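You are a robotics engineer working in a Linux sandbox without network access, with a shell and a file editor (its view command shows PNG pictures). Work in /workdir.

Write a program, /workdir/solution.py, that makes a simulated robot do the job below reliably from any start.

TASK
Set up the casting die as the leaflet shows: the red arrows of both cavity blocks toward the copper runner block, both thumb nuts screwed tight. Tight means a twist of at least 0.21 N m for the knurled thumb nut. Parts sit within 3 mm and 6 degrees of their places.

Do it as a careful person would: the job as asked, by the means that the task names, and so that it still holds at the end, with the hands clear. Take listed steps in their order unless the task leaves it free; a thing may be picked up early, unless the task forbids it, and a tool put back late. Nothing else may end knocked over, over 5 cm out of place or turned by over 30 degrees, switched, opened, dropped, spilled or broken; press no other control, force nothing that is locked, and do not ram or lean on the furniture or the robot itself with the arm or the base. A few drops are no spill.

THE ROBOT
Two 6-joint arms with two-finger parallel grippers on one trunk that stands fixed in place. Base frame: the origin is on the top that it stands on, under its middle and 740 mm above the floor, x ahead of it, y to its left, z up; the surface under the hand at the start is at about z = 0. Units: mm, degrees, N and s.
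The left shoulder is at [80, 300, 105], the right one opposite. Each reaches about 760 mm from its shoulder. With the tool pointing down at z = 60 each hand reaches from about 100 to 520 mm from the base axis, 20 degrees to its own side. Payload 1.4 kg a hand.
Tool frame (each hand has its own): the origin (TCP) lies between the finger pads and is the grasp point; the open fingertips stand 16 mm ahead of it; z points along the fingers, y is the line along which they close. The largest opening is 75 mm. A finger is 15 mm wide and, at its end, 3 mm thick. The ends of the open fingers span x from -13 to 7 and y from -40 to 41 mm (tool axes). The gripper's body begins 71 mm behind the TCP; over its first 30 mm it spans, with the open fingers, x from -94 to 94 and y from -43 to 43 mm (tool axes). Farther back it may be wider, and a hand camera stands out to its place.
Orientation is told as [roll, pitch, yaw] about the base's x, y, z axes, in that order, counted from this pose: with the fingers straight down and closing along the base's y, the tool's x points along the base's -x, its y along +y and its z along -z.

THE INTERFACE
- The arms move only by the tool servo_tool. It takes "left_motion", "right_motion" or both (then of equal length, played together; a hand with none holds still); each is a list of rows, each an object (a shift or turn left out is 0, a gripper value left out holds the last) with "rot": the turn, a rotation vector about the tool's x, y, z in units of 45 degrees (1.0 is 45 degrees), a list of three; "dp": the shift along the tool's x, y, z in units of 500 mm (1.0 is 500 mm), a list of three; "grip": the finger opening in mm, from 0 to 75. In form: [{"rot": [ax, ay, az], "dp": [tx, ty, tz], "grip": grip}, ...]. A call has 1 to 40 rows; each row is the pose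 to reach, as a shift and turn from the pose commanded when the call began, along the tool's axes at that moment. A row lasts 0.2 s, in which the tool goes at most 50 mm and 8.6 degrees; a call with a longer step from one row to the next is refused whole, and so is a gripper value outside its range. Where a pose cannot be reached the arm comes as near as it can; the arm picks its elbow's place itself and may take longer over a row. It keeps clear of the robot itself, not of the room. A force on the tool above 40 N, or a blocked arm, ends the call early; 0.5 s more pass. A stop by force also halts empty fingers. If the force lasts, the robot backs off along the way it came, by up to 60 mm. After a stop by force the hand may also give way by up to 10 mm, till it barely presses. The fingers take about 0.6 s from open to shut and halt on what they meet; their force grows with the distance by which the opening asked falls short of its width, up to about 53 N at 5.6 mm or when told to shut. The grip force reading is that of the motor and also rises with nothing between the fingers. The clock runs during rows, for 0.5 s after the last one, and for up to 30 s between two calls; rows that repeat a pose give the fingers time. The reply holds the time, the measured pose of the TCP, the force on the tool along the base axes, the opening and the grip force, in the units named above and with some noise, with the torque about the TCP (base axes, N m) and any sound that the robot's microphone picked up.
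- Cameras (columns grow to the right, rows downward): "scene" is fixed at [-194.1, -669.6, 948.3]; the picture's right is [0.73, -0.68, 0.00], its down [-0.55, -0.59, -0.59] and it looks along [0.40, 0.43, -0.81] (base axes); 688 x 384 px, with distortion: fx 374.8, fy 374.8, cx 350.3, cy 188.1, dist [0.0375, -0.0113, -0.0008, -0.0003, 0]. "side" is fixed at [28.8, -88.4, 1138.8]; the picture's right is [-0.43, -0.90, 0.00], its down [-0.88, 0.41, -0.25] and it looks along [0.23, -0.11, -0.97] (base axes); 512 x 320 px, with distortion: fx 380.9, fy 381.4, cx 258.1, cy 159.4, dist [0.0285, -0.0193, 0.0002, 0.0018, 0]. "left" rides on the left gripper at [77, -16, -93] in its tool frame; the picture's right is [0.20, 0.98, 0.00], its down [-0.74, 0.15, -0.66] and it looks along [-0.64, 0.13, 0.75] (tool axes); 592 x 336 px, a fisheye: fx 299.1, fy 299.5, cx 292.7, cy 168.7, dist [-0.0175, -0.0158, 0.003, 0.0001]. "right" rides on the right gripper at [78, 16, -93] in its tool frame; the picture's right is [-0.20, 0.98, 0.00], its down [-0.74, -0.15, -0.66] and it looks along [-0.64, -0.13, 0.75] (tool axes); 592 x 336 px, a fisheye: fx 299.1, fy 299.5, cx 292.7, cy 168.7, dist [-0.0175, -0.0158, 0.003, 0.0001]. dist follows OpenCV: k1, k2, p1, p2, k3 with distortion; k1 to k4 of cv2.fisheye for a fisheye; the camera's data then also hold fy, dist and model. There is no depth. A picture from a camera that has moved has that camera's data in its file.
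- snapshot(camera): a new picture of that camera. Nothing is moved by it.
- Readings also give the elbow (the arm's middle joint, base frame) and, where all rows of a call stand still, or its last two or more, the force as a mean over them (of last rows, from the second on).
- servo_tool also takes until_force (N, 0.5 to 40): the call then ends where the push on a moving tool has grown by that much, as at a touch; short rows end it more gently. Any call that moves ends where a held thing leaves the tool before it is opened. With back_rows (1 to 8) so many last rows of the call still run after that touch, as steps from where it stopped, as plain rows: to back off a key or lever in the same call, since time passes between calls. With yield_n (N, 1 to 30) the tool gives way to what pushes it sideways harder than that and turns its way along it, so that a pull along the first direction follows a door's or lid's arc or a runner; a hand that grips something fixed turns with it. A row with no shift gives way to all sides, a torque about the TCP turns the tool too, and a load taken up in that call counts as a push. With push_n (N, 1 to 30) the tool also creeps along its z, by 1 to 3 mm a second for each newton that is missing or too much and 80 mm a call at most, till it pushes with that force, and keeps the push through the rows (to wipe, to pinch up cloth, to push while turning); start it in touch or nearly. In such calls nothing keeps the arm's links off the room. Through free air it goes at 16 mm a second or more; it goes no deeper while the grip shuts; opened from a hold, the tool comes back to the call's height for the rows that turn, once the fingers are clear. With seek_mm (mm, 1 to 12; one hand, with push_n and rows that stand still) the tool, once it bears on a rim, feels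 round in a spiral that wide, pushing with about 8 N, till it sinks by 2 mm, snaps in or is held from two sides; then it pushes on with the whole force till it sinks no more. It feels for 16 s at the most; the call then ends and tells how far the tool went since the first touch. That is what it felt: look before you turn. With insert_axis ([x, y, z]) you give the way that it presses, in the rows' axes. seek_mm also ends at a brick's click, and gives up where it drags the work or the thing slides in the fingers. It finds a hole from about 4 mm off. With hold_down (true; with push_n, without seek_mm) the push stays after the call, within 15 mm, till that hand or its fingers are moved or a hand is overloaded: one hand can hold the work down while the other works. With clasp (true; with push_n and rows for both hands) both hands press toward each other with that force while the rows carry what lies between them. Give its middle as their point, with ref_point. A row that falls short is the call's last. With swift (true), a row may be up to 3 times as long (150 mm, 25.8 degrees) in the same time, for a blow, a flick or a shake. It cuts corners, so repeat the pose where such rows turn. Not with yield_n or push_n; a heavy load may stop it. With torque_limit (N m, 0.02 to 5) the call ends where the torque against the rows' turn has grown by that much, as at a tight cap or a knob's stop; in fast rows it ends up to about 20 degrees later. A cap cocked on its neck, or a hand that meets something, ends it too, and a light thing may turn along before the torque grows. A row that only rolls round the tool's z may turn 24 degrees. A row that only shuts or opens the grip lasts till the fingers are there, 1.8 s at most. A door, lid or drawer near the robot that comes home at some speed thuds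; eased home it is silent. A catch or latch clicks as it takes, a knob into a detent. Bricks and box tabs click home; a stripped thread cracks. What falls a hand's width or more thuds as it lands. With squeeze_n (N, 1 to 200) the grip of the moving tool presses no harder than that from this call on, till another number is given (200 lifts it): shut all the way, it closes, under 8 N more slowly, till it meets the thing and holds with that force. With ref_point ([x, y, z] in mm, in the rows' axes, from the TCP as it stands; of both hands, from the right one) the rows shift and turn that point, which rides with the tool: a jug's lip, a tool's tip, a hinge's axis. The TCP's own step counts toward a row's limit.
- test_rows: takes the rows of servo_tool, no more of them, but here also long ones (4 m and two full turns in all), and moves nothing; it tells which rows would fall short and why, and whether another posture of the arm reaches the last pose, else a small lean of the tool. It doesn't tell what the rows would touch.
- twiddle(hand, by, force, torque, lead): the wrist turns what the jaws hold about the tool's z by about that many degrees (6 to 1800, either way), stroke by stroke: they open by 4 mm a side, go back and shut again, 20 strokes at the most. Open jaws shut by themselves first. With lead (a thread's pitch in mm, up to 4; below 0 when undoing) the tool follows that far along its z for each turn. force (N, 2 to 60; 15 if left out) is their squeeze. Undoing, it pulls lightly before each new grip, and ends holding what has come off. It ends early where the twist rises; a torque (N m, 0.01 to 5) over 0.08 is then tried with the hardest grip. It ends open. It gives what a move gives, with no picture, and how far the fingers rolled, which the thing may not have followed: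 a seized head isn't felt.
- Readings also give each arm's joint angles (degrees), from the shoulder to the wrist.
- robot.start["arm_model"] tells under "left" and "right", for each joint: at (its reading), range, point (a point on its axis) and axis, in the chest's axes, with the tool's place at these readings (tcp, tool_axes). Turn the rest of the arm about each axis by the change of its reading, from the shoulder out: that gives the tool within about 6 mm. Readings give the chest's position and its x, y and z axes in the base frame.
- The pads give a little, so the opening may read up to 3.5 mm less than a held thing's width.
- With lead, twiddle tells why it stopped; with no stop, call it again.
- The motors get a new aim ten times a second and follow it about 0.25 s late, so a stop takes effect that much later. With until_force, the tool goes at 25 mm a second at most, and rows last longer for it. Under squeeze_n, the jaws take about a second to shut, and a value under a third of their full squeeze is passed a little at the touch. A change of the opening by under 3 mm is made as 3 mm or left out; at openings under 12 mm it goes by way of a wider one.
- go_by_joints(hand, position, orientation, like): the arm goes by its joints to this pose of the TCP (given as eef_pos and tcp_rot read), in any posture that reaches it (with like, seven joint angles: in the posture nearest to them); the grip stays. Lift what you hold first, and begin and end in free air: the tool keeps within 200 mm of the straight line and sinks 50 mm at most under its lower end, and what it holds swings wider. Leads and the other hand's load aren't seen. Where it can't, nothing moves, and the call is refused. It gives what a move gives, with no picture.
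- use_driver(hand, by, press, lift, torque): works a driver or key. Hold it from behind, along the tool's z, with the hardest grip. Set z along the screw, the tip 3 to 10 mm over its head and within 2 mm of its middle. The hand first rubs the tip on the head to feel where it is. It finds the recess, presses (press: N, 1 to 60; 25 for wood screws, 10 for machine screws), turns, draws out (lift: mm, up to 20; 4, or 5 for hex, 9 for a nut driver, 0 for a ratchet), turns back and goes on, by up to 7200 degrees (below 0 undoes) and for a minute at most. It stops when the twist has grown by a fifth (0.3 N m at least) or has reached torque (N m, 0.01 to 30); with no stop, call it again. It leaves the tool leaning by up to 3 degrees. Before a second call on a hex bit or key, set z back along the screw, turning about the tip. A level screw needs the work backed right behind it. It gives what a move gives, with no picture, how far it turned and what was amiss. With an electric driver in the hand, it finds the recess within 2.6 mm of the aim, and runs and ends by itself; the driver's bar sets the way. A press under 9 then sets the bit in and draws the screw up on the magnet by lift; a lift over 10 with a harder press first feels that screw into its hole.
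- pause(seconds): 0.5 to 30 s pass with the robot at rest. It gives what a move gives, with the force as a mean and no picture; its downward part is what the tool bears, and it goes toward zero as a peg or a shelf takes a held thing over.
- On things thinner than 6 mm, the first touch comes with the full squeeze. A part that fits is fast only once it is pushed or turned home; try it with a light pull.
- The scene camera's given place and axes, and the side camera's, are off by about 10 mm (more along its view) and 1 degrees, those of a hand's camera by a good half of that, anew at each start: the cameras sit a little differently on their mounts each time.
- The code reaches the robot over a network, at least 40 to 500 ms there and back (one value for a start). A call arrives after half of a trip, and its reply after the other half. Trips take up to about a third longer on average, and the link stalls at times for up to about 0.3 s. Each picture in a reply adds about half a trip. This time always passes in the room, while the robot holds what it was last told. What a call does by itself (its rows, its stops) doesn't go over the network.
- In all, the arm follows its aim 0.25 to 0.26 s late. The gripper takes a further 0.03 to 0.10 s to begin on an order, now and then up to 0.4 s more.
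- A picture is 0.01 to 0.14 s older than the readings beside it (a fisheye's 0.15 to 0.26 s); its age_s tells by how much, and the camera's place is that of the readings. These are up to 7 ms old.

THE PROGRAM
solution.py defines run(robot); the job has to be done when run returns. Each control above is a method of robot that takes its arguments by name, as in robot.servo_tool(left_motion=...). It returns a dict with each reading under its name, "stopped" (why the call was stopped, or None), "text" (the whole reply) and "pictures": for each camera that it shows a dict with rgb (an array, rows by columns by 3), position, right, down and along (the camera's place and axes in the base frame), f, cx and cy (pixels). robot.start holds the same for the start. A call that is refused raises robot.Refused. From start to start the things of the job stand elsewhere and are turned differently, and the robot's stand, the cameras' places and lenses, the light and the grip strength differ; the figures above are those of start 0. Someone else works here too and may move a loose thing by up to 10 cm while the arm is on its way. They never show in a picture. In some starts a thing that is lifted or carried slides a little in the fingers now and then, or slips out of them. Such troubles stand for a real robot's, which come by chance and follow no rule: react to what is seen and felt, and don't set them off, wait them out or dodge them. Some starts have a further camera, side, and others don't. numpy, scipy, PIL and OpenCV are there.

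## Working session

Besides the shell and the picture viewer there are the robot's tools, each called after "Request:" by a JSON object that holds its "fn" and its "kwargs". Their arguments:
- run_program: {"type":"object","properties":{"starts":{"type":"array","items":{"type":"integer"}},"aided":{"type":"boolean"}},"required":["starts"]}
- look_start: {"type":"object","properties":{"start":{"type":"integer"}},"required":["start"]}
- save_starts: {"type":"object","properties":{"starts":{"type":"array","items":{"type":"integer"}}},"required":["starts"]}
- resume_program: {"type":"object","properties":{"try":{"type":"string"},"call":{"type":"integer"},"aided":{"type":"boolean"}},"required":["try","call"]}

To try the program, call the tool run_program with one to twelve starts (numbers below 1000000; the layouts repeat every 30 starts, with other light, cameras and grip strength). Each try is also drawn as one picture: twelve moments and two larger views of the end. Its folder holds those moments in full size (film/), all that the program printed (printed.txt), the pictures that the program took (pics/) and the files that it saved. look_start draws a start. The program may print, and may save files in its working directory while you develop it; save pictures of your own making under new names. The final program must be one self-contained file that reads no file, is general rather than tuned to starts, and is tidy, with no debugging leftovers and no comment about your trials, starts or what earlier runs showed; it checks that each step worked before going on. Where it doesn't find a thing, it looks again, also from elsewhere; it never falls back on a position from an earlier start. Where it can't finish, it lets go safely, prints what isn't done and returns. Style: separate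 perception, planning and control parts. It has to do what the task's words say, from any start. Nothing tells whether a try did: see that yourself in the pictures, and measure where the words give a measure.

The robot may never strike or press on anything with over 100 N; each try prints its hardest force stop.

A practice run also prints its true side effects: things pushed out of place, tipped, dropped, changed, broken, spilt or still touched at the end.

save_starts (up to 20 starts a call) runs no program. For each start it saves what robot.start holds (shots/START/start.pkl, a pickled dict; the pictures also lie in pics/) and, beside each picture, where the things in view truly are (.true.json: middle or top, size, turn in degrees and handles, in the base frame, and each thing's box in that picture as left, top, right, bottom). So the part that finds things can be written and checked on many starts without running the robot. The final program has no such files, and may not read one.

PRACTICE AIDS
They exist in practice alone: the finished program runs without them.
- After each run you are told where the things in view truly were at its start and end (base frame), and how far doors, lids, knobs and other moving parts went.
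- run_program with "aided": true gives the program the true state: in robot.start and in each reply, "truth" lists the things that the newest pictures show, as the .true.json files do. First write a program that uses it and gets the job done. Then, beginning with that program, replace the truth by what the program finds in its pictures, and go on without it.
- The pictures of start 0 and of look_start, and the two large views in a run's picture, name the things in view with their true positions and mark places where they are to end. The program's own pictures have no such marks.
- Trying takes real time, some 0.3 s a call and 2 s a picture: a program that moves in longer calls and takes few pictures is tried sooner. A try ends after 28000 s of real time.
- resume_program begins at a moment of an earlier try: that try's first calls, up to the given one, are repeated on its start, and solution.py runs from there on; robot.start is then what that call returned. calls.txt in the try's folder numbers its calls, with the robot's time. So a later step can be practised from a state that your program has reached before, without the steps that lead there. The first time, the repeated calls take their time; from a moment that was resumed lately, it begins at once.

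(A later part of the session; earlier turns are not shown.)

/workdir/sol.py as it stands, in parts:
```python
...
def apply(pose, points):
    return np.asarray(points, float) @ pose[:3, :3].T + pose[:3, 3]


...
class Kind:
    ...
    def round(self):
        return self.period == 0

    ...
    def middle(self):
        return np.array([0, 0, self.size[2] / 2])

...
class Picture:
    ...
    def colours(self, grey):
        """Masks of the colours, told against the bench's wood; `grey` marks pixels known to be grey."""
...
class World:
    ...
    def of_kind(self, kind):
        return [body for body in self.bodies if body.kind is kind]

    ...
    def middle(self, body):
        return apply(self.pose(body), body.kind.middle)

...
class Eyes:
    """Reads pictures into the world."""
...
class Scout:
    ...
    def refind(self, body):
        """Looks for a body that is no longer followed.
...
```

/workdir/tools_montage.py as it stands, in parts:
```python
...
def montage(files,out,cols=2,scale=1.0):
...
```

View /workdir/v/f.png

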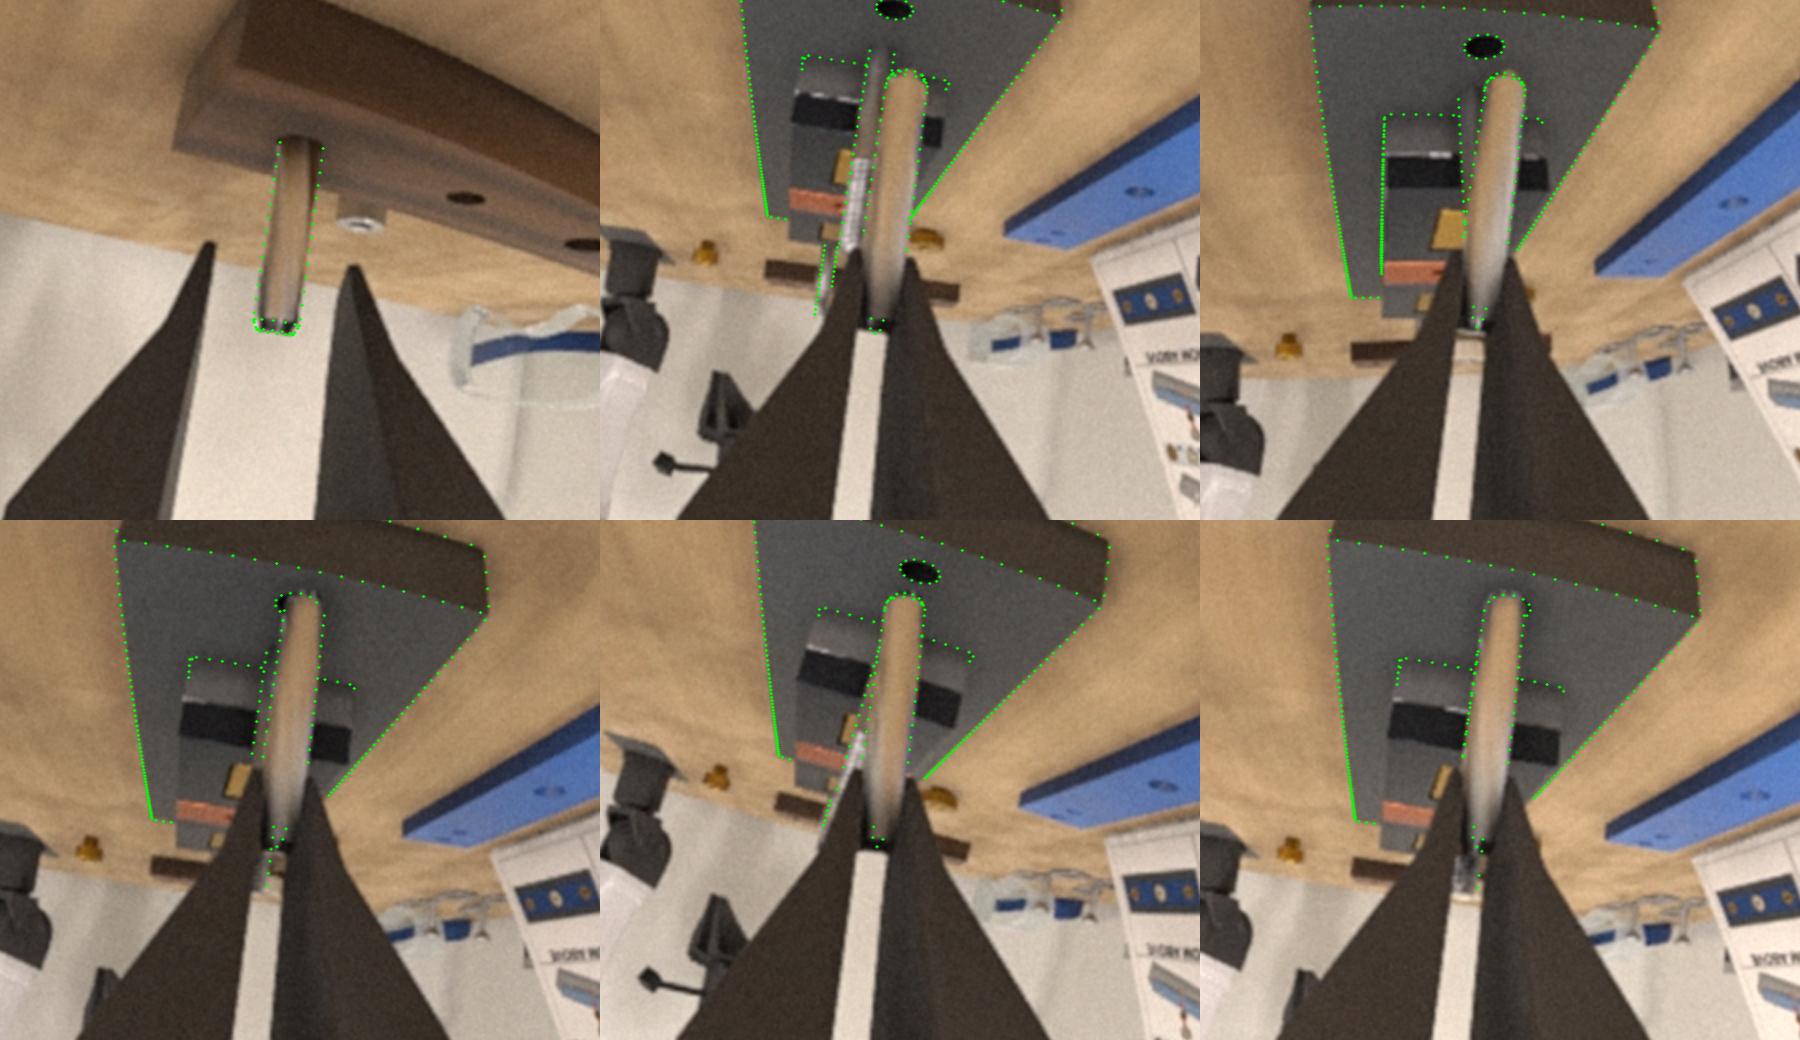

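View /workdir/v/g.png

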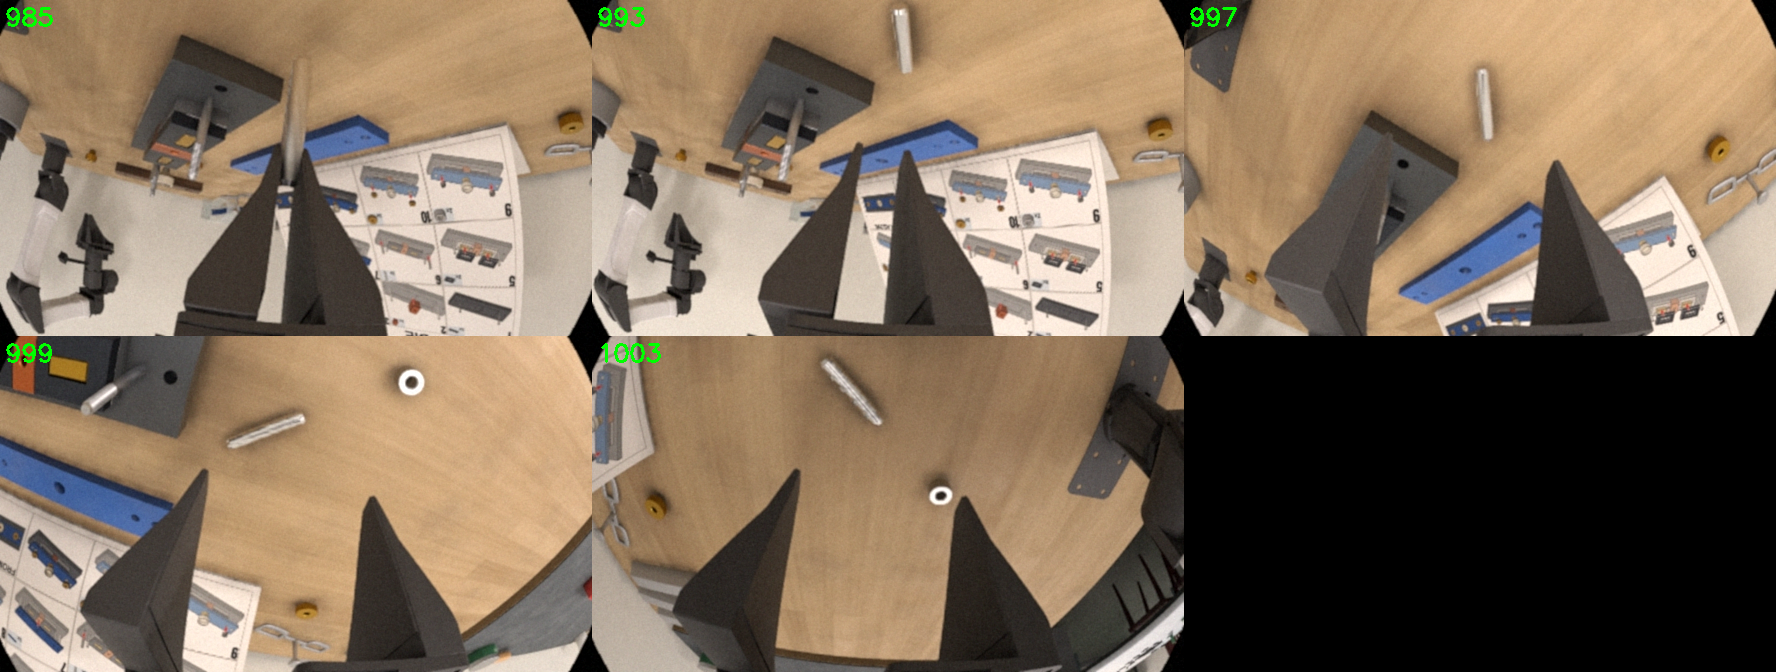

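```bash
cd /workdir && export OMP_NUM_THREADS=1 && cat > t71.py <<'E'
from dev.replay import *
np.set_printoptions(precision=2,suppress=True,linewidth=220)
run,ck=sys.argv[1:3];r,(job,body)=at(run,ck);r.stop=int(sys.argv[3])
f=Eyes.trial
def g(s,si,p):
    r=f(s,si,p);print('  trial',si.kind.name,si.rest,si.middle.round(),round(si.score,2),np.round(r,2));return r
Eyes.trial=g
po=G['place_outline'];ims=[]
def h(picture,camera,colours,patch,kind,rest,floor,widest):
    o=po(picture,camera,colours,patch,kind,rest,floor,widest)
    if widest<5 and o: print('outline',patch[:,0].mean(0),cv2.contourArea(patch),o and (round(o[0],2),apply(o[1],kind.middle)))
    if not any(p is picture for p,_ in ims): ims.append((picture,colours[kind.colour]))
    return o
G['place_outline']=h
try: job.scout.refind(body)
except End: pass
print([(b.kind.name,job.world.middle(b)) for b in job.world.of_kind(body.kind)])
montage([np.where(m[...,None],(0,255,0),p.rgb[...,::-1]).astype(np.uint8) for p,m in ims[:6]],'v/f.png',3,1)
E
python3 t71.py 045_start112 r993 1003; cat src/32_match.py
```

```text
outline [279.33 282.71] 312.0 (0.53, array([422.57,  24.63,  17.09]))
outline [301.36 105.02] 826.0 (0.85, array([306.28, 333.28,   5.  ]))
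outline [266.77  96.04] 787.5 (0.78, array([306.18, 335.27,   5.  ]))
outline [260.28  56.86] 995.0 (0.78, array([304.04, 336.38,   5.  ]))
  trial guide pillar (90, 0) [306. 333.   5.] 0.37 [16.13  0.4 ]
  trial guide pillar (90, 0) [306. 333.   5.] 0.37 [15.96  0.4 ]
outline [279.33 282.71] 312.0 (0.53, array([422.49,  24.71,  17.09]))
outline [301.36 105.02] 826.0 (0.85, array([306.22, 333.29,   5.  ]))
outline [266.77  96.04] 787.5 (0.78, array([306.13, 335.28,   5.  ]))
outline [260.28  56.86] 995.0 (0.78, array([303.99, 336.38,   5.  ]))
  trial guide pillar (90, 0) [306. 333.   5.] 0.43 [16.9   0.41]
[('guide pillar', array([279.97,  18.9 ,  37.16]))]
# ======================================================================================
# Perception: matching a shape to a picture's edges
# ======================================================================================


def narrow_down(merits, covariance):
    """The best of a cloud of guesses round zero, which each of the merit functions narrows down in turn."""
    random, size = np.random.default_rng(0), len(covariance)
    stiffness = np.linalg.inv(covariance)
    guesses = random.normal(size=(1200, size)) @ np.linalg.cholesky(covariance).T
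    for merit in merits:
        best = guesses[np.argsort(0.004 * ((guesses @ stiffness) * guesses).sum(axis=1) - merit(guesses))[:50]]
        scatter = np.linalg.cholesky(0.5 * np.cov(best.T) + 1e-4 * covariance)
        guesses = np.vstack([best, np.repeat(best, 15, axis=0) + random.normal(size=(750, size)) @ scatter.T])
    return best[0]


@dataclass
class Match:
    """A shape's pose in the camera's frame, and how well the picture bears it out."""
    view: np.ndarray
    information: np.ndarray
    pull: np.ndarray
    support: float
    seen: float
    count: int
    worth: float                 # about how many independent edge points that is


class Edges:
    """The edges of a shape that a picture shows, and how they move with the shape's pose."""

    def __init__(self, picture, shape, view, blockers):
        self.picture = picture
        points, tangents = shape.edges(inverse(view)[:3, 3])
        total = len(points)
        seen = picture.shows(picture.project(apply(view, points)))
        for other, other_view in blockers:
            if seen.any():
                relative = apply(inverse(other_view) @ view, points[seen])
                seen[seen] = ~other.hides(relative, inverse(other_view)[:3, 3], grown=-0.3)
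        points, tangents = points[seen], tangents[seen]
        self.count, self.seen = len(points), len(points) / max(total, 1)
        self.pixels = picture.project(apply(view, points))
        slopes = np.stack([picture.project(apply(view, points + step)) - self.pixels for step in np.eye(3) * 0.1], 2) * 10
        along = np.einsum("nij,nj->ni", slopes, tangents)
        stretch = np.linalg.norm(along, axis=1) + 1e-9
        self.along = along / stretch[:, None]
        self.across = self.along[:, ::-1] * (1, -1)
        gradient = np.einsum("ni,nij->nj", self.across, slopes)
        self.jacobian = np.hstack([gradient, np.cross(points, gradient) * RAD])
        self.tolerance = np.hypot(0.62, 0.22 * np.linalg.norm(gradient, axis=1))
        self.worth = np.clip(stretch * 2.5 / 4, 0, 1)

    def profiles(self, image, steps, offsets=0.0):
        across = (np.reshape(offsets, (-1, 1)) + steps)[..., None] * self.across[:, None]
        return sum(self.picture.sample(image, (self.pixels + k * self.along)[:, None] + across, cv2.INTER_CUBIC)
                   for k in (-1, 0, 1)) / 3

    def strengths(self, reach):
        """How much each place across each edge looks like an edge, in half pixels."""
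        steps = np.arange(-np.ceil(reach) - 1, np.ceil(reach) + 1.25, 0.5)
        profile = self.profiles(self.picture.tone, steps)
        contrast = np.linalg.norm(profile[:, 2:] - profile[:, :-2], axis=2) / 3 ** 0.5
        peaks = (contrast[:, 1:-1] >= contrast[:, 2:]) & (contrast[:, 1:-1] > contrast[:, :-2])
        return steps[2:-2], np.where(peaks, contrast[:, 1:-1] ** 2 / (contrast[:, 1:-1] ** 2 + 6.0 ** 2), 0)

    def nearest(self, reach):
        """The offset and the strength of the likeliest edge; it is centred in linear light."""
        steps, strengths = self.strengths(reach)
        best = (strengths * np.exp(-0.5 * (steps / (0.6 * reach)) ** 2)).argmax(axis=1)
        offsets, fine = steps[best], np.arange(-2.5, 2.75, 0.5)
        profile = self.profiles(self.picture.light, fine, offsets)
        rise = profile[:, 2:] - profile[:, :-2]
        rise = np.maximum((rise * rise[:, 4:5]).sum(axis=2), 0) ** 2
        centre = np.zeros(self.count)
        for _ in range(3):
            weights = rise * np.exp(-0.5 * ((fine[1:-1] - centre[:, None]) / 1.3) ** 2)
            centre = weights @ fine[1:-1] / (weights.sum(axis=1) + 1e-20)
        return offsets + centre, strengths[np.arange(self.count), best]

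    def spread(self, covariance):
        """How many pixels the edges may be off."""
        return np.sqrt(np.percentile(np.einsum("ni,ij,nj->n", self.jacobian, covariance, self.jacobian), 90))

    def search(self, covariance, most=24.0):
        """The twist that lays the most edges on edges."""
        reach = min(most, 3 * self.spread(covariance) + 2)
        steps, strengths = self.strengths(reach)

        def merit(tolerance, guesses):
            near = np.exp(-0.5 * ((steps[:, None] - steps) / tolerance) ** 2)
            scores = np.pad((strengths[:, :, None] * near.astype(np.float32)).max(axis=1), ((0, 0), (1, 1)))
            places = np.round((guesses @ self.jacobian.T - steps[0]) * 2 + 1).astype(int).clip(0, len(steps) + 1)
            return scores[np.arange(self.count), places] @ self.worth / self.worth.sum()

        return narrow_down([partial(merit, tolerance) for tolerance in np.geomspace(max(reach / 5, 1.0), 0.7, 5)], covariance)


def match_shape(picture, shape, expected, covariance, blockers=(), start=None, within=None):
    """Fits a shape that is expected at a pose in the camera's frame; None if too little of it shows.

    With `start` no search is needed; `within` says that the outline is right to so many pixels.
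    """
    covariance = covariance + np.eye(6) * 1e-4
    view = expected if start is None else start
    edges = Edges(picture, shape, view, blockers)
    if edges.count < 12:
        return None
    stiffness = np.linalg.inv(covariance)
    doubt = covariance
    if within:
        doubt = np.linalg.inv(stiffness + edges.jacobian.T @ edges.jacobian / edges.count / within ** 2)
    if start is None and edges.spread(doubt) > 0.9:
        view = view @ from_twist(edges.search(doubt))
    for reach in (3.0, 2.0, 2.0):
        edges = Edges(picture, shape, view, blockers)
        if edges.count < 12:
            return None
        offsets, strengths = edges.nearest(reach)
        prior, step = to_twist(inverse(view) @ expected), np.zeros(6)
        for _ in range(4):
            misfit = offsets - edges.jacobian @ step
            weights = edges.worth * strengths / (1 + (misfit / (reach / 4)) ** 2) ** 2
            weights = weights / edges.tolerance ** 2 / (1 + weights.sum() / 150)
            information = edges.jacobian.T @ (edges.jacobian * weights[:, None])
            pull = edges.jacobian.T @ (weights * offsets)
            step = np.linalg.solve(information + stiffness, pull + stiffness @ prior)
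        view = view @ from_twist(step)
    support = (strengths * np.exp(-0.5 * (misfit / edges.tolerance) ** 2)) @ edges.worth / edges.worth.sum()
    return Match(view, information, pull - information @ step, support, edges.seen, edges.count, edges.worth.sum())
```

View /workdir/v/f.png

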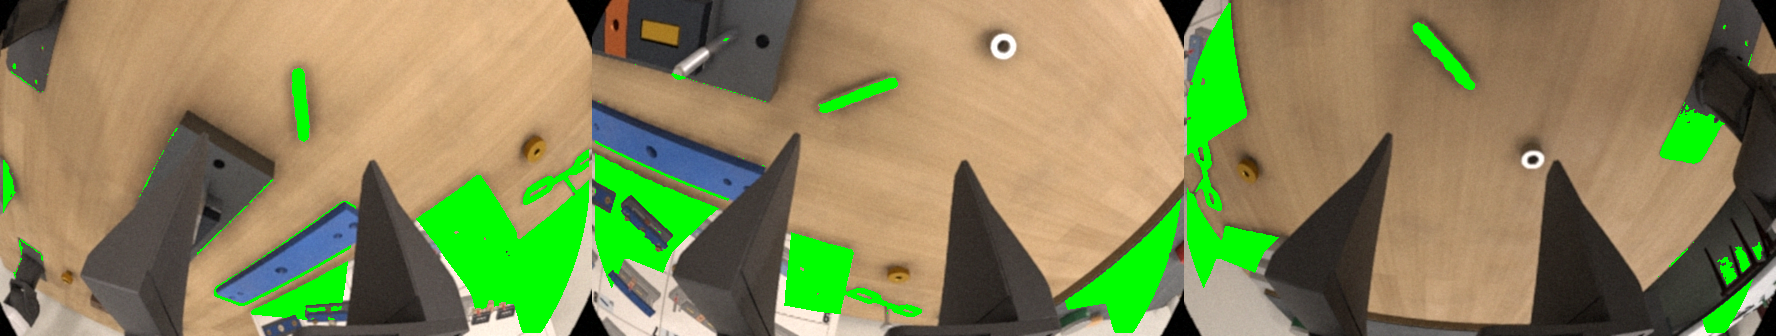

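```bash
cd /workdir && wc -l src/* && cat src/60_arm.py
```

```text
    41 src/00_head.py
    86 src/10_geometry.py
    90 src/20_chain.py
   260 src/22_shapes.py
    82 src/24_kinds.py
    88 src/26_die.py
    97 src/30_picture.py
   131 src/32_match.py
   231 src/34_world.py
    93 src/36_finder.py
   298 src/38_eyes.py
    61 src/39_bench.py
   101 src/50_space.py
   347 src/52_planner.py
   186 src/60_arm.py
   176 src/62_hand.py
    91 src/64_fitting.py
   133 src/66_screwing.py
   166 src/68_scout.py
   159 src/70_job.py
  2917 total
# ======================================================================================
# Control: one arm
# ======================================================================================

DITHER = np.array([0.55, 1.25, -1.05, 0.7, 0.9, 0.85])
DROOP = np.array([0.0, 0.22, 0.15, 0, 0, 0])
STIFFNESS = np.array([80, 80, 80, 10, 10, 10]) * RAD    # N m a degree
JOINT_FRICTION_TORQUE = 0.06                            # what the reading shows of it in a roll, N m
FULL_SQUEEZE = 200
MOST_ROWS = 40
DOWN = np.array([0.0, 0.0, -1.0])


class Arm:
    """Plays joint paths through servo_tool and keeps track of what was commanded.

    `aim` is the last command and `goal` the readings that it was meant to bring about. They differ
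    by how far the joints give way to the load's `weight`, to a `push`, and by their `droop`.
    After a move that fell short the arm is `adrift`: its last command is known only roughly.
    """

    def __init__(self, robot, side):
        self.robot, self.side = robot, side
        self.chain = Chain(robot.start, side)
        self.read(robot.start)
        self.aim, self.goal, self.droop = self.joints.copy(), self.joints.copy(), DROOP.copy()
        self.push, self.adrift = np.zeros(3), False
        self.tested = []
        self.bear(0.0)

    def call(self, control, **arguments):
        try:
            self.read(getattr(self.robot, control)(**arguments))
        except self.robot.Refused as refusal:
            self.goal = self.joints.copy()
            raise Trouble(f"a move of the {self.side} arm was refused: {refusal}") from refusal

    def read(self, reply):
        """Takes in a reply. The joint angles and the tool's pose are rounded, so both are used."""
        joints = np.array(reply[f"{self.side}_joint angles"])[MOVING_JOINTS]
        self.reading = shift(*reply[f"{self.side}_eef_pos"])
        self.reading[:3, :3] = Rotation.from_euler("xyz", reply[f"{self.side}_tcp_rot"], degrees=True).as_matrix()
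        self.reading = self.reading @ TOOL_DOWN
        pose, twists = self.chain.forward(joints)
        weights = np.array([0.5, 0.5, 0.5, 1, 1, 1])
        design = np.vstack([adjoint(inverse(pose)) @ twists * weights[:, None], np.eye(6)])
        misfit = np.concatenate([to_twist(inverse(pose) @ self.reading) * weights, np.zeros(6)])
        self.joints = joints + np.linalg.lstsq(design, misfit, rcond=None)[0]
        self.gap, self.squeeze = reply[f"{self.side}_finger_gap"], reply[f"{self.side}_finger_force"]
        self.force, self.torque = reply[f"{self.side}_contact_force"], reply[f"{self.side}_ft_torque"]
        self.reply = reply

    @property
    def posture(self):
        """The joint angles, and how far each trails its command."""
        return self.joints.copy(), self.goal - self.joints

    def bear(self, weight, point=(0, 0, 0)):
        """Tells about what the load weighs, and where its foot is in the tool's frame."""
        self.weight, self.weight_doubt, self.point = weight, (0.3 * weight) ** 2, point

    def give(self, joints, force):
        """How far the joints give way to a force on the load."""
        pose, twists = self.chain.forward(joints)
        moments = twists[:3] / RAD + np.cross(twists[3:].T, apply(pose, self.point)).T
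        return force @ moments / 1000 / STIFFNESS

    def command_for(self, joints, push):
        return joints - self.droop + self.give(joints, push - self.weight * DOWN)

    def learn(self):
        """Puts what the arm lacks after coming to rest in free air down to its load and its droop."""
        lack, pattern = self.joints - self.goal, self.give(self.joints, DOWN)
        gain = pattern / (0.25 * FRICTION_LAG) ** 2
        self.weight_doubt /= 1 + self.weight_doubt * gain @ pattern
        more = self.weight_doubt * gain @ lack
        self.weight += more
        self.droop += 0.2 * (lack - more * pattern)

    def jump(self, joints):
        """Goes by go_by_joints, after which the commanded pose is known again."""
        target = self.chain.pose(joints)
        angles = Rotation.from_matrix((target @ TOOL_DOWN)[:3, :3]).as_euler("xyz", degrees=True)
        self.call("go_by_joints", hand=self.side, position=target[:3, 3].tolist(), orientation=angles.tolist(),
                  like=np.insert(joints, 2, 0.0).tolist())
        self.aim, self.goal, self.adrift = np.array(joints), np.array(joints), False

    def realign(self):
        """To be called in free air."""
        if self.adrift:
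            with contextlib.suppress(Trouble):
                self.jump(self.goal)

    def rows(self, path, grip=None):
        start, twists = inverse(self.chain.pose(self.aim)), [np.zeros(6)]
        for joints in path:
            twist = to_twist(start @ self.chain.pose(joints))
            if length(twist[3:] - twists[-1][3:]) > 180:
                twist[3:] *= 1 - 360 / length(twist[3:])
            twists.append(twist)
        extra = {} if grip is None else {"grip": float(np.clip(grip, 0, OPEN))}
        return [{"dp": (twist[:3] / 500).tolist(), "rot": (twist[3:] / 45).tolist(), **extra} for twist in twists[1:]]

    def near_itself(self, joints):
        """Whether the robot's guard against meeting itself may be in the way at a posture."""
        place = self.chain.pose(joints)[:2, 3]
        return joints[2] > 112 or length(place) < 200 or length(place - self.chain.foot[:2] * (1, -1)) < 330

    def test(self, path, grip):
        """The indices of the rows that would fall short, and whether the last one can't be reached at all."""
        text = self.robot.test_rows(**{f"{self.side}_motion": self.rows(path, grip)})["text"]
        short = re.search(r"short: row ([\d, ]+)", text)
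        return [int(number) - 1 for number in re.findall(r"\d+", short[1])] if short else [], "no clear" in text

    def passes(self, path, grip):
        """Whether the robot would finish a path."""
        picked = np.unique(np.linspace(0, len(path) - 1, MOST_ROWS).round().astype(int))
        return not any(map(self.near_itself, path)) or not self.test(np.array(path)[picked], grip)[0]

    def hampering(self, joints):
        """What the guard costs at a posture: nothing, some if the tremor has to be cut there, or inf."""
        if not self.near_itself(joints):
            return 0.0
        for other, cost in self.tested:
            if np.abs(other - joints).max() < 1.5:
                return cost
        way = [raised(self.aim, 0.5), *np.linspace(raised(self.aim, 1), raised(joints, 1), 12),
               *(raised(joints, share) for share in (0.7, 0.4, 0.2, 0.1))]
        wide, narrow = ([joints + size * DITHER, joints, joints - size * DITHER, joints] for size in (2.5, 1.1))
        short, barred = self.test([self.command_for(row, np.zeros(3)) for row in way + narrow + wide], OPEN)
        astray = short and short[0] < len(way) - 3
        cost = np.inf if barred or (short and not astray and short[0] < len(way + narrow)) else 2.0 * bool(short)
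        self.tested.append((joints, cost))
        return cost

    def play(self, path, grip=None, **options):
        """Commands these postures, one a row unless that is too far; returns whether all of them were played."""
        path = [joints for start, end in zip([self.aim, *path], path) for joints in self.chain.steps(start, end, 49)]
        for first in range(0, len(path), MOST_ROWS):
            piece = path[first:first + MOST_ROWS]
            self.call("servo_tool", **{f"{self.side}_motion": self.rows(piece, grip)}, **options)
            if self.reply["stopped"]:
                self.aim, self.goal = self.joints.copy(), self.joints.copy()
                return False
            if "out of reach" in self.reply["text"]:
                self.aim, self.goal, self.adrift = self.command_for(self.joints, self.push), self.joints.copy(), True
                raise Barred(f"the {self.side} arm fell short of a pose")
            self.aim = np.array(piece[-1])
        return True

    def play_any(self, paths, goal, push, grip, **options):
        """Plays the first of these paths to a goal that the robot would finish."""
        path = next((path for path in paths if self.passes(path, grip)), None)
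        if path is None:
            raise Barred(f"the {self.side} arm would meet the robot itself")
        self.goal, self.push = np.array(goal), np.array(push, float)
        return self.play(path, grip, **options)

    def path_by(self, corners, push=(0, 0, 0), stride=30):
        """The commands for going briskly by these postures; each joint is led by as much as its friction holds it back."""
        path = []
        for start, end in zip([self.goal, *corners], corners):
            lead = np.clip((end - start) / 0.5, -1, 1) * FRICTION_LAG * 0.9
            path += [self.command_for(joints, np.array(push)) + lead for joints in self.chain.steps(start, end, stride)]
        return path + path[-1:] * 4

    def travel(self, corners, grip=None, push=(0, 0, 0), stride=30):
        return self.play_any([self.path_by(corners, push, stride)], corners[-1], push, grip)

    def creep(self, corners, stride=2.5, shake=1.7, fading=12, push=(0, 0, 0), stay=0, grip=None, **options):
        """Goes slowly by these postures while a small tremor, which fades at the end, undoes the friction.

        Meanwhile the push changes to `push`; then the tremor goes on for `stay` rows.
        """
        path, goal = [], [self.goal, *corners][-1]
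        for start, end in zip([self.goal, *corners], corners):
            path += list(self.chain.steps(start, end, stride))
        path += [goal] * max(int(length(self.push - push) / 1.5) + 1 - len(path), 0)
        path = [self.command_for(*row) for row in zip(path, np.linspace(self.push, push, len(path) + 1)[1:])]
        sizes = np.concatenate([np.full(len(path) + stay, shake), np.linspace(shake, 0.6, fading), [0] * (1 + 2 * (0 < fading < 8))])
        path += path[-1:] * (len(sizes) - len(path))
        tremors = (np.outer(np.minimum(sizes, most) * (-1) ** np.arange(len(sizes)), DITHER) for most in (shake, 1.3, 0.8, 0))
        return self.play_any((path + tremor for tremor in tremors), goal, push, grip, **options)

    def grip(self, opening, squeeze=FULL_SQUEEZE):
        return self.play([self.aim] * 2, opening, squeeze_n=squeeze)
```

```bash
cd /workdir && cat src/62_hand.py
```

```text
# ======================================================================================
# Control: one hand
# ======================================================================================

NUDGED = np.array([1.5, 1.5, 0.05, 0.05, 0.05, 1.5])
MISPLACED = np.array([8, 8, 0, 0, 0, 8])
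IN_HAND = np.array([1.2, 0.3, 1.2, 0.7, 2.5, 0.7])
HELD_ASKEW = np.array([2.5, 1.0, 2.0, 5, 5, 6])
IN_SEAT = np.array([0.5, 0.5, 0.25, 0.3, 0.3, 0.5])


class Hand:
    """An arm with its camera: it looks, takes parts and puts them down."""

    def __init__(self, arm, world, eyes, bench):
        self.arm, self.side, self.world, self.eyes, self.bench = arm, arm.side, world, eyes, bench
        self.load, self.held_gap = None, 0.0

    def sync(self):
        self.world.set_posture(self.side, *self.arm.posture)

    def picture(self):
        data = self.arm.robot.snapshot(camera=self.side)["pictures"][self.side]
        picture = Picture(data, self.side, self.arm.posture, self.arm.gap)
        self.eyes.enter(picture)
        return picture

    def look(self, *bodies):
        """Takes a picture and follows these bodies in it, and those round them."""
        self.last = self.picture()
        eye = self.world.camera(self.side)[0][:3, 3]
        others = [body for body in self.world.bodies
                  if body not in bodies and length(self.world.pose(body)[:3, 3] - eye) < 260 + body.kind.size[0] / 2]
        self.last.shown = self.eyes.follow(self.last, [*others, *bodies])
        return self.last.shown

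    def make_sure_of(self, body):
        if not self.look(body).get(body, True) and not body.fitted:
            self.world.shake(body, MISPLACED)
            if not self.eyes.follow(self.last, [body]).get(body):
                raise Trouble(f"the {body.kind.name} isn't where it was", body)

    def posture_for(self, tool, near=True):
        """The posture for a pose of the tool; at a joint's limit the tool leans a little."""
        for lean, angle in [(0, 0), *itertools.product((2, 4, 7), range(0, 360, 45))]:
            joints = self.world.solve(self.side, tool @ turn(*lean * heading(angle)), self.arm.goal if near else None, margin=1.0)
            if joints is not None:
                return joints
        raise Barred(f"the {self.side} arm can't reach a pose")

    def holding(self, pose):
        """The tool's pose at which the load is at this pose."""
        return pose @ inverse(self.world.pose(self.load)) @ self.world.pose(self.side)

    @property
    def carried(self):
        """The load's shape and its pose in the hand, or None."""
        return self.load and (self.load.kind.shape, inverse(self.holding(np.eye(4))))

    def check(self, finished):
        self.sync()
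        if self.load and self.arm.gap < self.held_gap - 4:
            body, self.load = self.load, None
            body.fallen = True
            self.arm.bear(0.0)
            raise Trouble(f"the {body.kind.name} slipped out of the hand", body)
        if not finished:
            raise Trouble(f"the {self.side} arm was stopped: {self.arm.reply['stopped']}")

    def way_to(self, joints, opening=None):
        """The corners of a free way to a posture, or None."""
        arm = self.arm
        arm.realign()
        return Space(self.world, self.bench, self.side).route(
            arm.goal, joints, max(arm.gap, opening or 0), self.carried, lambda corners: arm.passes(arm.path_by(corners), opening))

    def fly(self, joints, opening=None, corners=None):
        corners = corners or self.way_to(joints, opening)
        if corners is None:
            raise Barred(f"there is no free way for the {self.side} arm")
        self.check(self.arm.travel(corners, opening))
        self.arm.realign()

    def ease(self, *tools, **manner):
        """Goes slowly through these poses of the tool, in straight lines."""
        corners, start = [], self.world.true_forward(self.side, self.arm.goal)[0]
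        for tool in tools:
            twist = to_twist(inverse(start) @ tool)
            count = 1 + int(max(length(twist[:3]) / 15, length(twist[3:]) / 2.5))
            corners += [self.posture_for(start @ from_twist(twist * (k + 1) / count)) for k in range(count)]
            start = tool
        self.check(self.arm.creep(corners, **manner))

    def settle(self, *tools, stride=3.0, shake=1.9):
        """Like `ease`, for a pose in free air; what the arm then lacks tells how much it droops."""
        self.ease(*tools, stride=stride, shake=shake, fading=18)
        self.arm.learn()

    def take(self, move):
        """Grips the move's body and lifts it."""
        world, body, kind = self.world, move.body, move.body.kind
        depth, lift = (measure(kind, world.pose(body), move.grasp) for measure in (depth_of, lift_for))

        def above(height):
            return shift(z=height) @ world.pose(body) @ move.grasp

        self.fly(self.posture_for(above(lift), near=False), move.opening)
        world.shake(body, IN_SEAT if body.fitted else NUDGED)
        self.make_sure_of(body)
        self.settle(above(depth + 9), stride=4)
        self.make_sure_of(body)
        for tries, shake in enumerate((1.9, 1.9, 2.2, 2.6, 2.6)):
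            self.settle(above(0), shake=shake)
            self.look(body)
            miss = to_twist(inverse(above(0)) @ world.pose(self.side))
            if np.all(np.abs(miss[:3]) < np.array([1.2, 2.0, 1.5]) * (1 + 0.5 * (tries > 1))):
                break
        if np.any(np.abs(miss[:3]) > (3.5, 4.5, 3.5)):
            raise Trouble(f"the {self.side} hand doesn't get to the {kind.name}")
        self.check(self.arm.grip(0))
        if not -4.5 - 5 * move.askew < self.arm.gap - move.width < 2 + 2 * move.askew:
            body.fallen = True
            raise Trouble(f"the fingers closed to {self.arm.gap} mm on the {kind.name}", None if body.fitted else body)
        lifted, tool = above(lift), world.pose(self.side)
        world.put(body, tool @ from_twist(-miss * (1, 0, 1, 0, 1, 0)) @ inverse(move.grasp), self.side,
                  HELD_ASKEW if move.askew else IN_HAND, tool)
        self.load, self.held_gap = body, self.arm.gap
        self.arm.bear(kind.weight, inverse(move.spin @ move.grasp)[:3, 3])
        self.ease(lifted, stride=3, fading=2)

    def see_load(self, *others):
        """Looks where the load is in the hand; it may have slid."""
        if not self.look(self.load, *others).get(self.load, True):
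            raise Trouble(f"the {self.load.kind.name} isn't seen in the hand")

    def release(self, parent, pose, deviation):
        """Takes all strain off the load, lets go of it where it stands and draws back."""
        body, self.load = self.load, None
        self.arm.bear(0.0)
        self.arm.goal = self.arm.joints.copy()
        self.check(self.arm.creep([], shake=1.4, fading=5))
        self.check(self.arm.grip(self.arm.gap + 10))
        self.world.put(body, pose, parent, deviation)

    def back_off(self):
        """After a trouble: eases an empty grip and rises straight up till the hand is in free air."""
        self.sync()
        if np.abs(self.arm.joints - self.arm.goal).max() > 2.5:
            self.arm.goal = self.arm.joints.copy()
        if not self.load and self.arm.squeeze > 3:
            self.arm.grip(self.arm.gap + 11)
        space = Space(self.world, self.bench, self.side)
        start = self.world.pose(self.side)
        for height in range(0, 100, 10):
            joints = self.world.solve(self.side, shift(z=height) @ start, self.arm.goal, margin=1.0)
            if joints is None:
                height -= 10
                break
            if min(space.room(joints, self.arm.gap, self.carried)) > 16:
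                break
        for aside in [(0, 0), *(10 * heading(angle) for angle in range(0, 360, 45))] if height > 0 else []:
            with contextlib.suppress(Barred):
                return self.ease(shift(*aside, height) @ start, stride=3, fading=2)

    def put_down(self, move):
        """Sets the load on the bench; returns whether it has surely come to rest as planned."""
        body, goal = self.load, move.goal @ move.spin
        aim = tipped(body.kind, goal, move.grasp)
        lift = shift(z=lift_for(body.kind, goal, move.grasp))
        self.fly(self.posture_for(self.holding(lift @ aim), near=False))
        seen = self.look(body).get(body, True)
        self.ease(self.holding(aim), push=2 * DOWN, fading=0, stay=2)
        off = (self.world.pose(body) - aim)[:2, 3]
        self.release(None, shift(*off) @ move.goal, ON_BENCH * (0.3, 0.3, 1, 1, 1, 0.5))
        self.ease(lift @ self.world.pose(self.side), stride=4, fading=2)
        return self.look(body).get(body, True) and seen and aim is goal and not move.askew and not toppled(move.goal)
```

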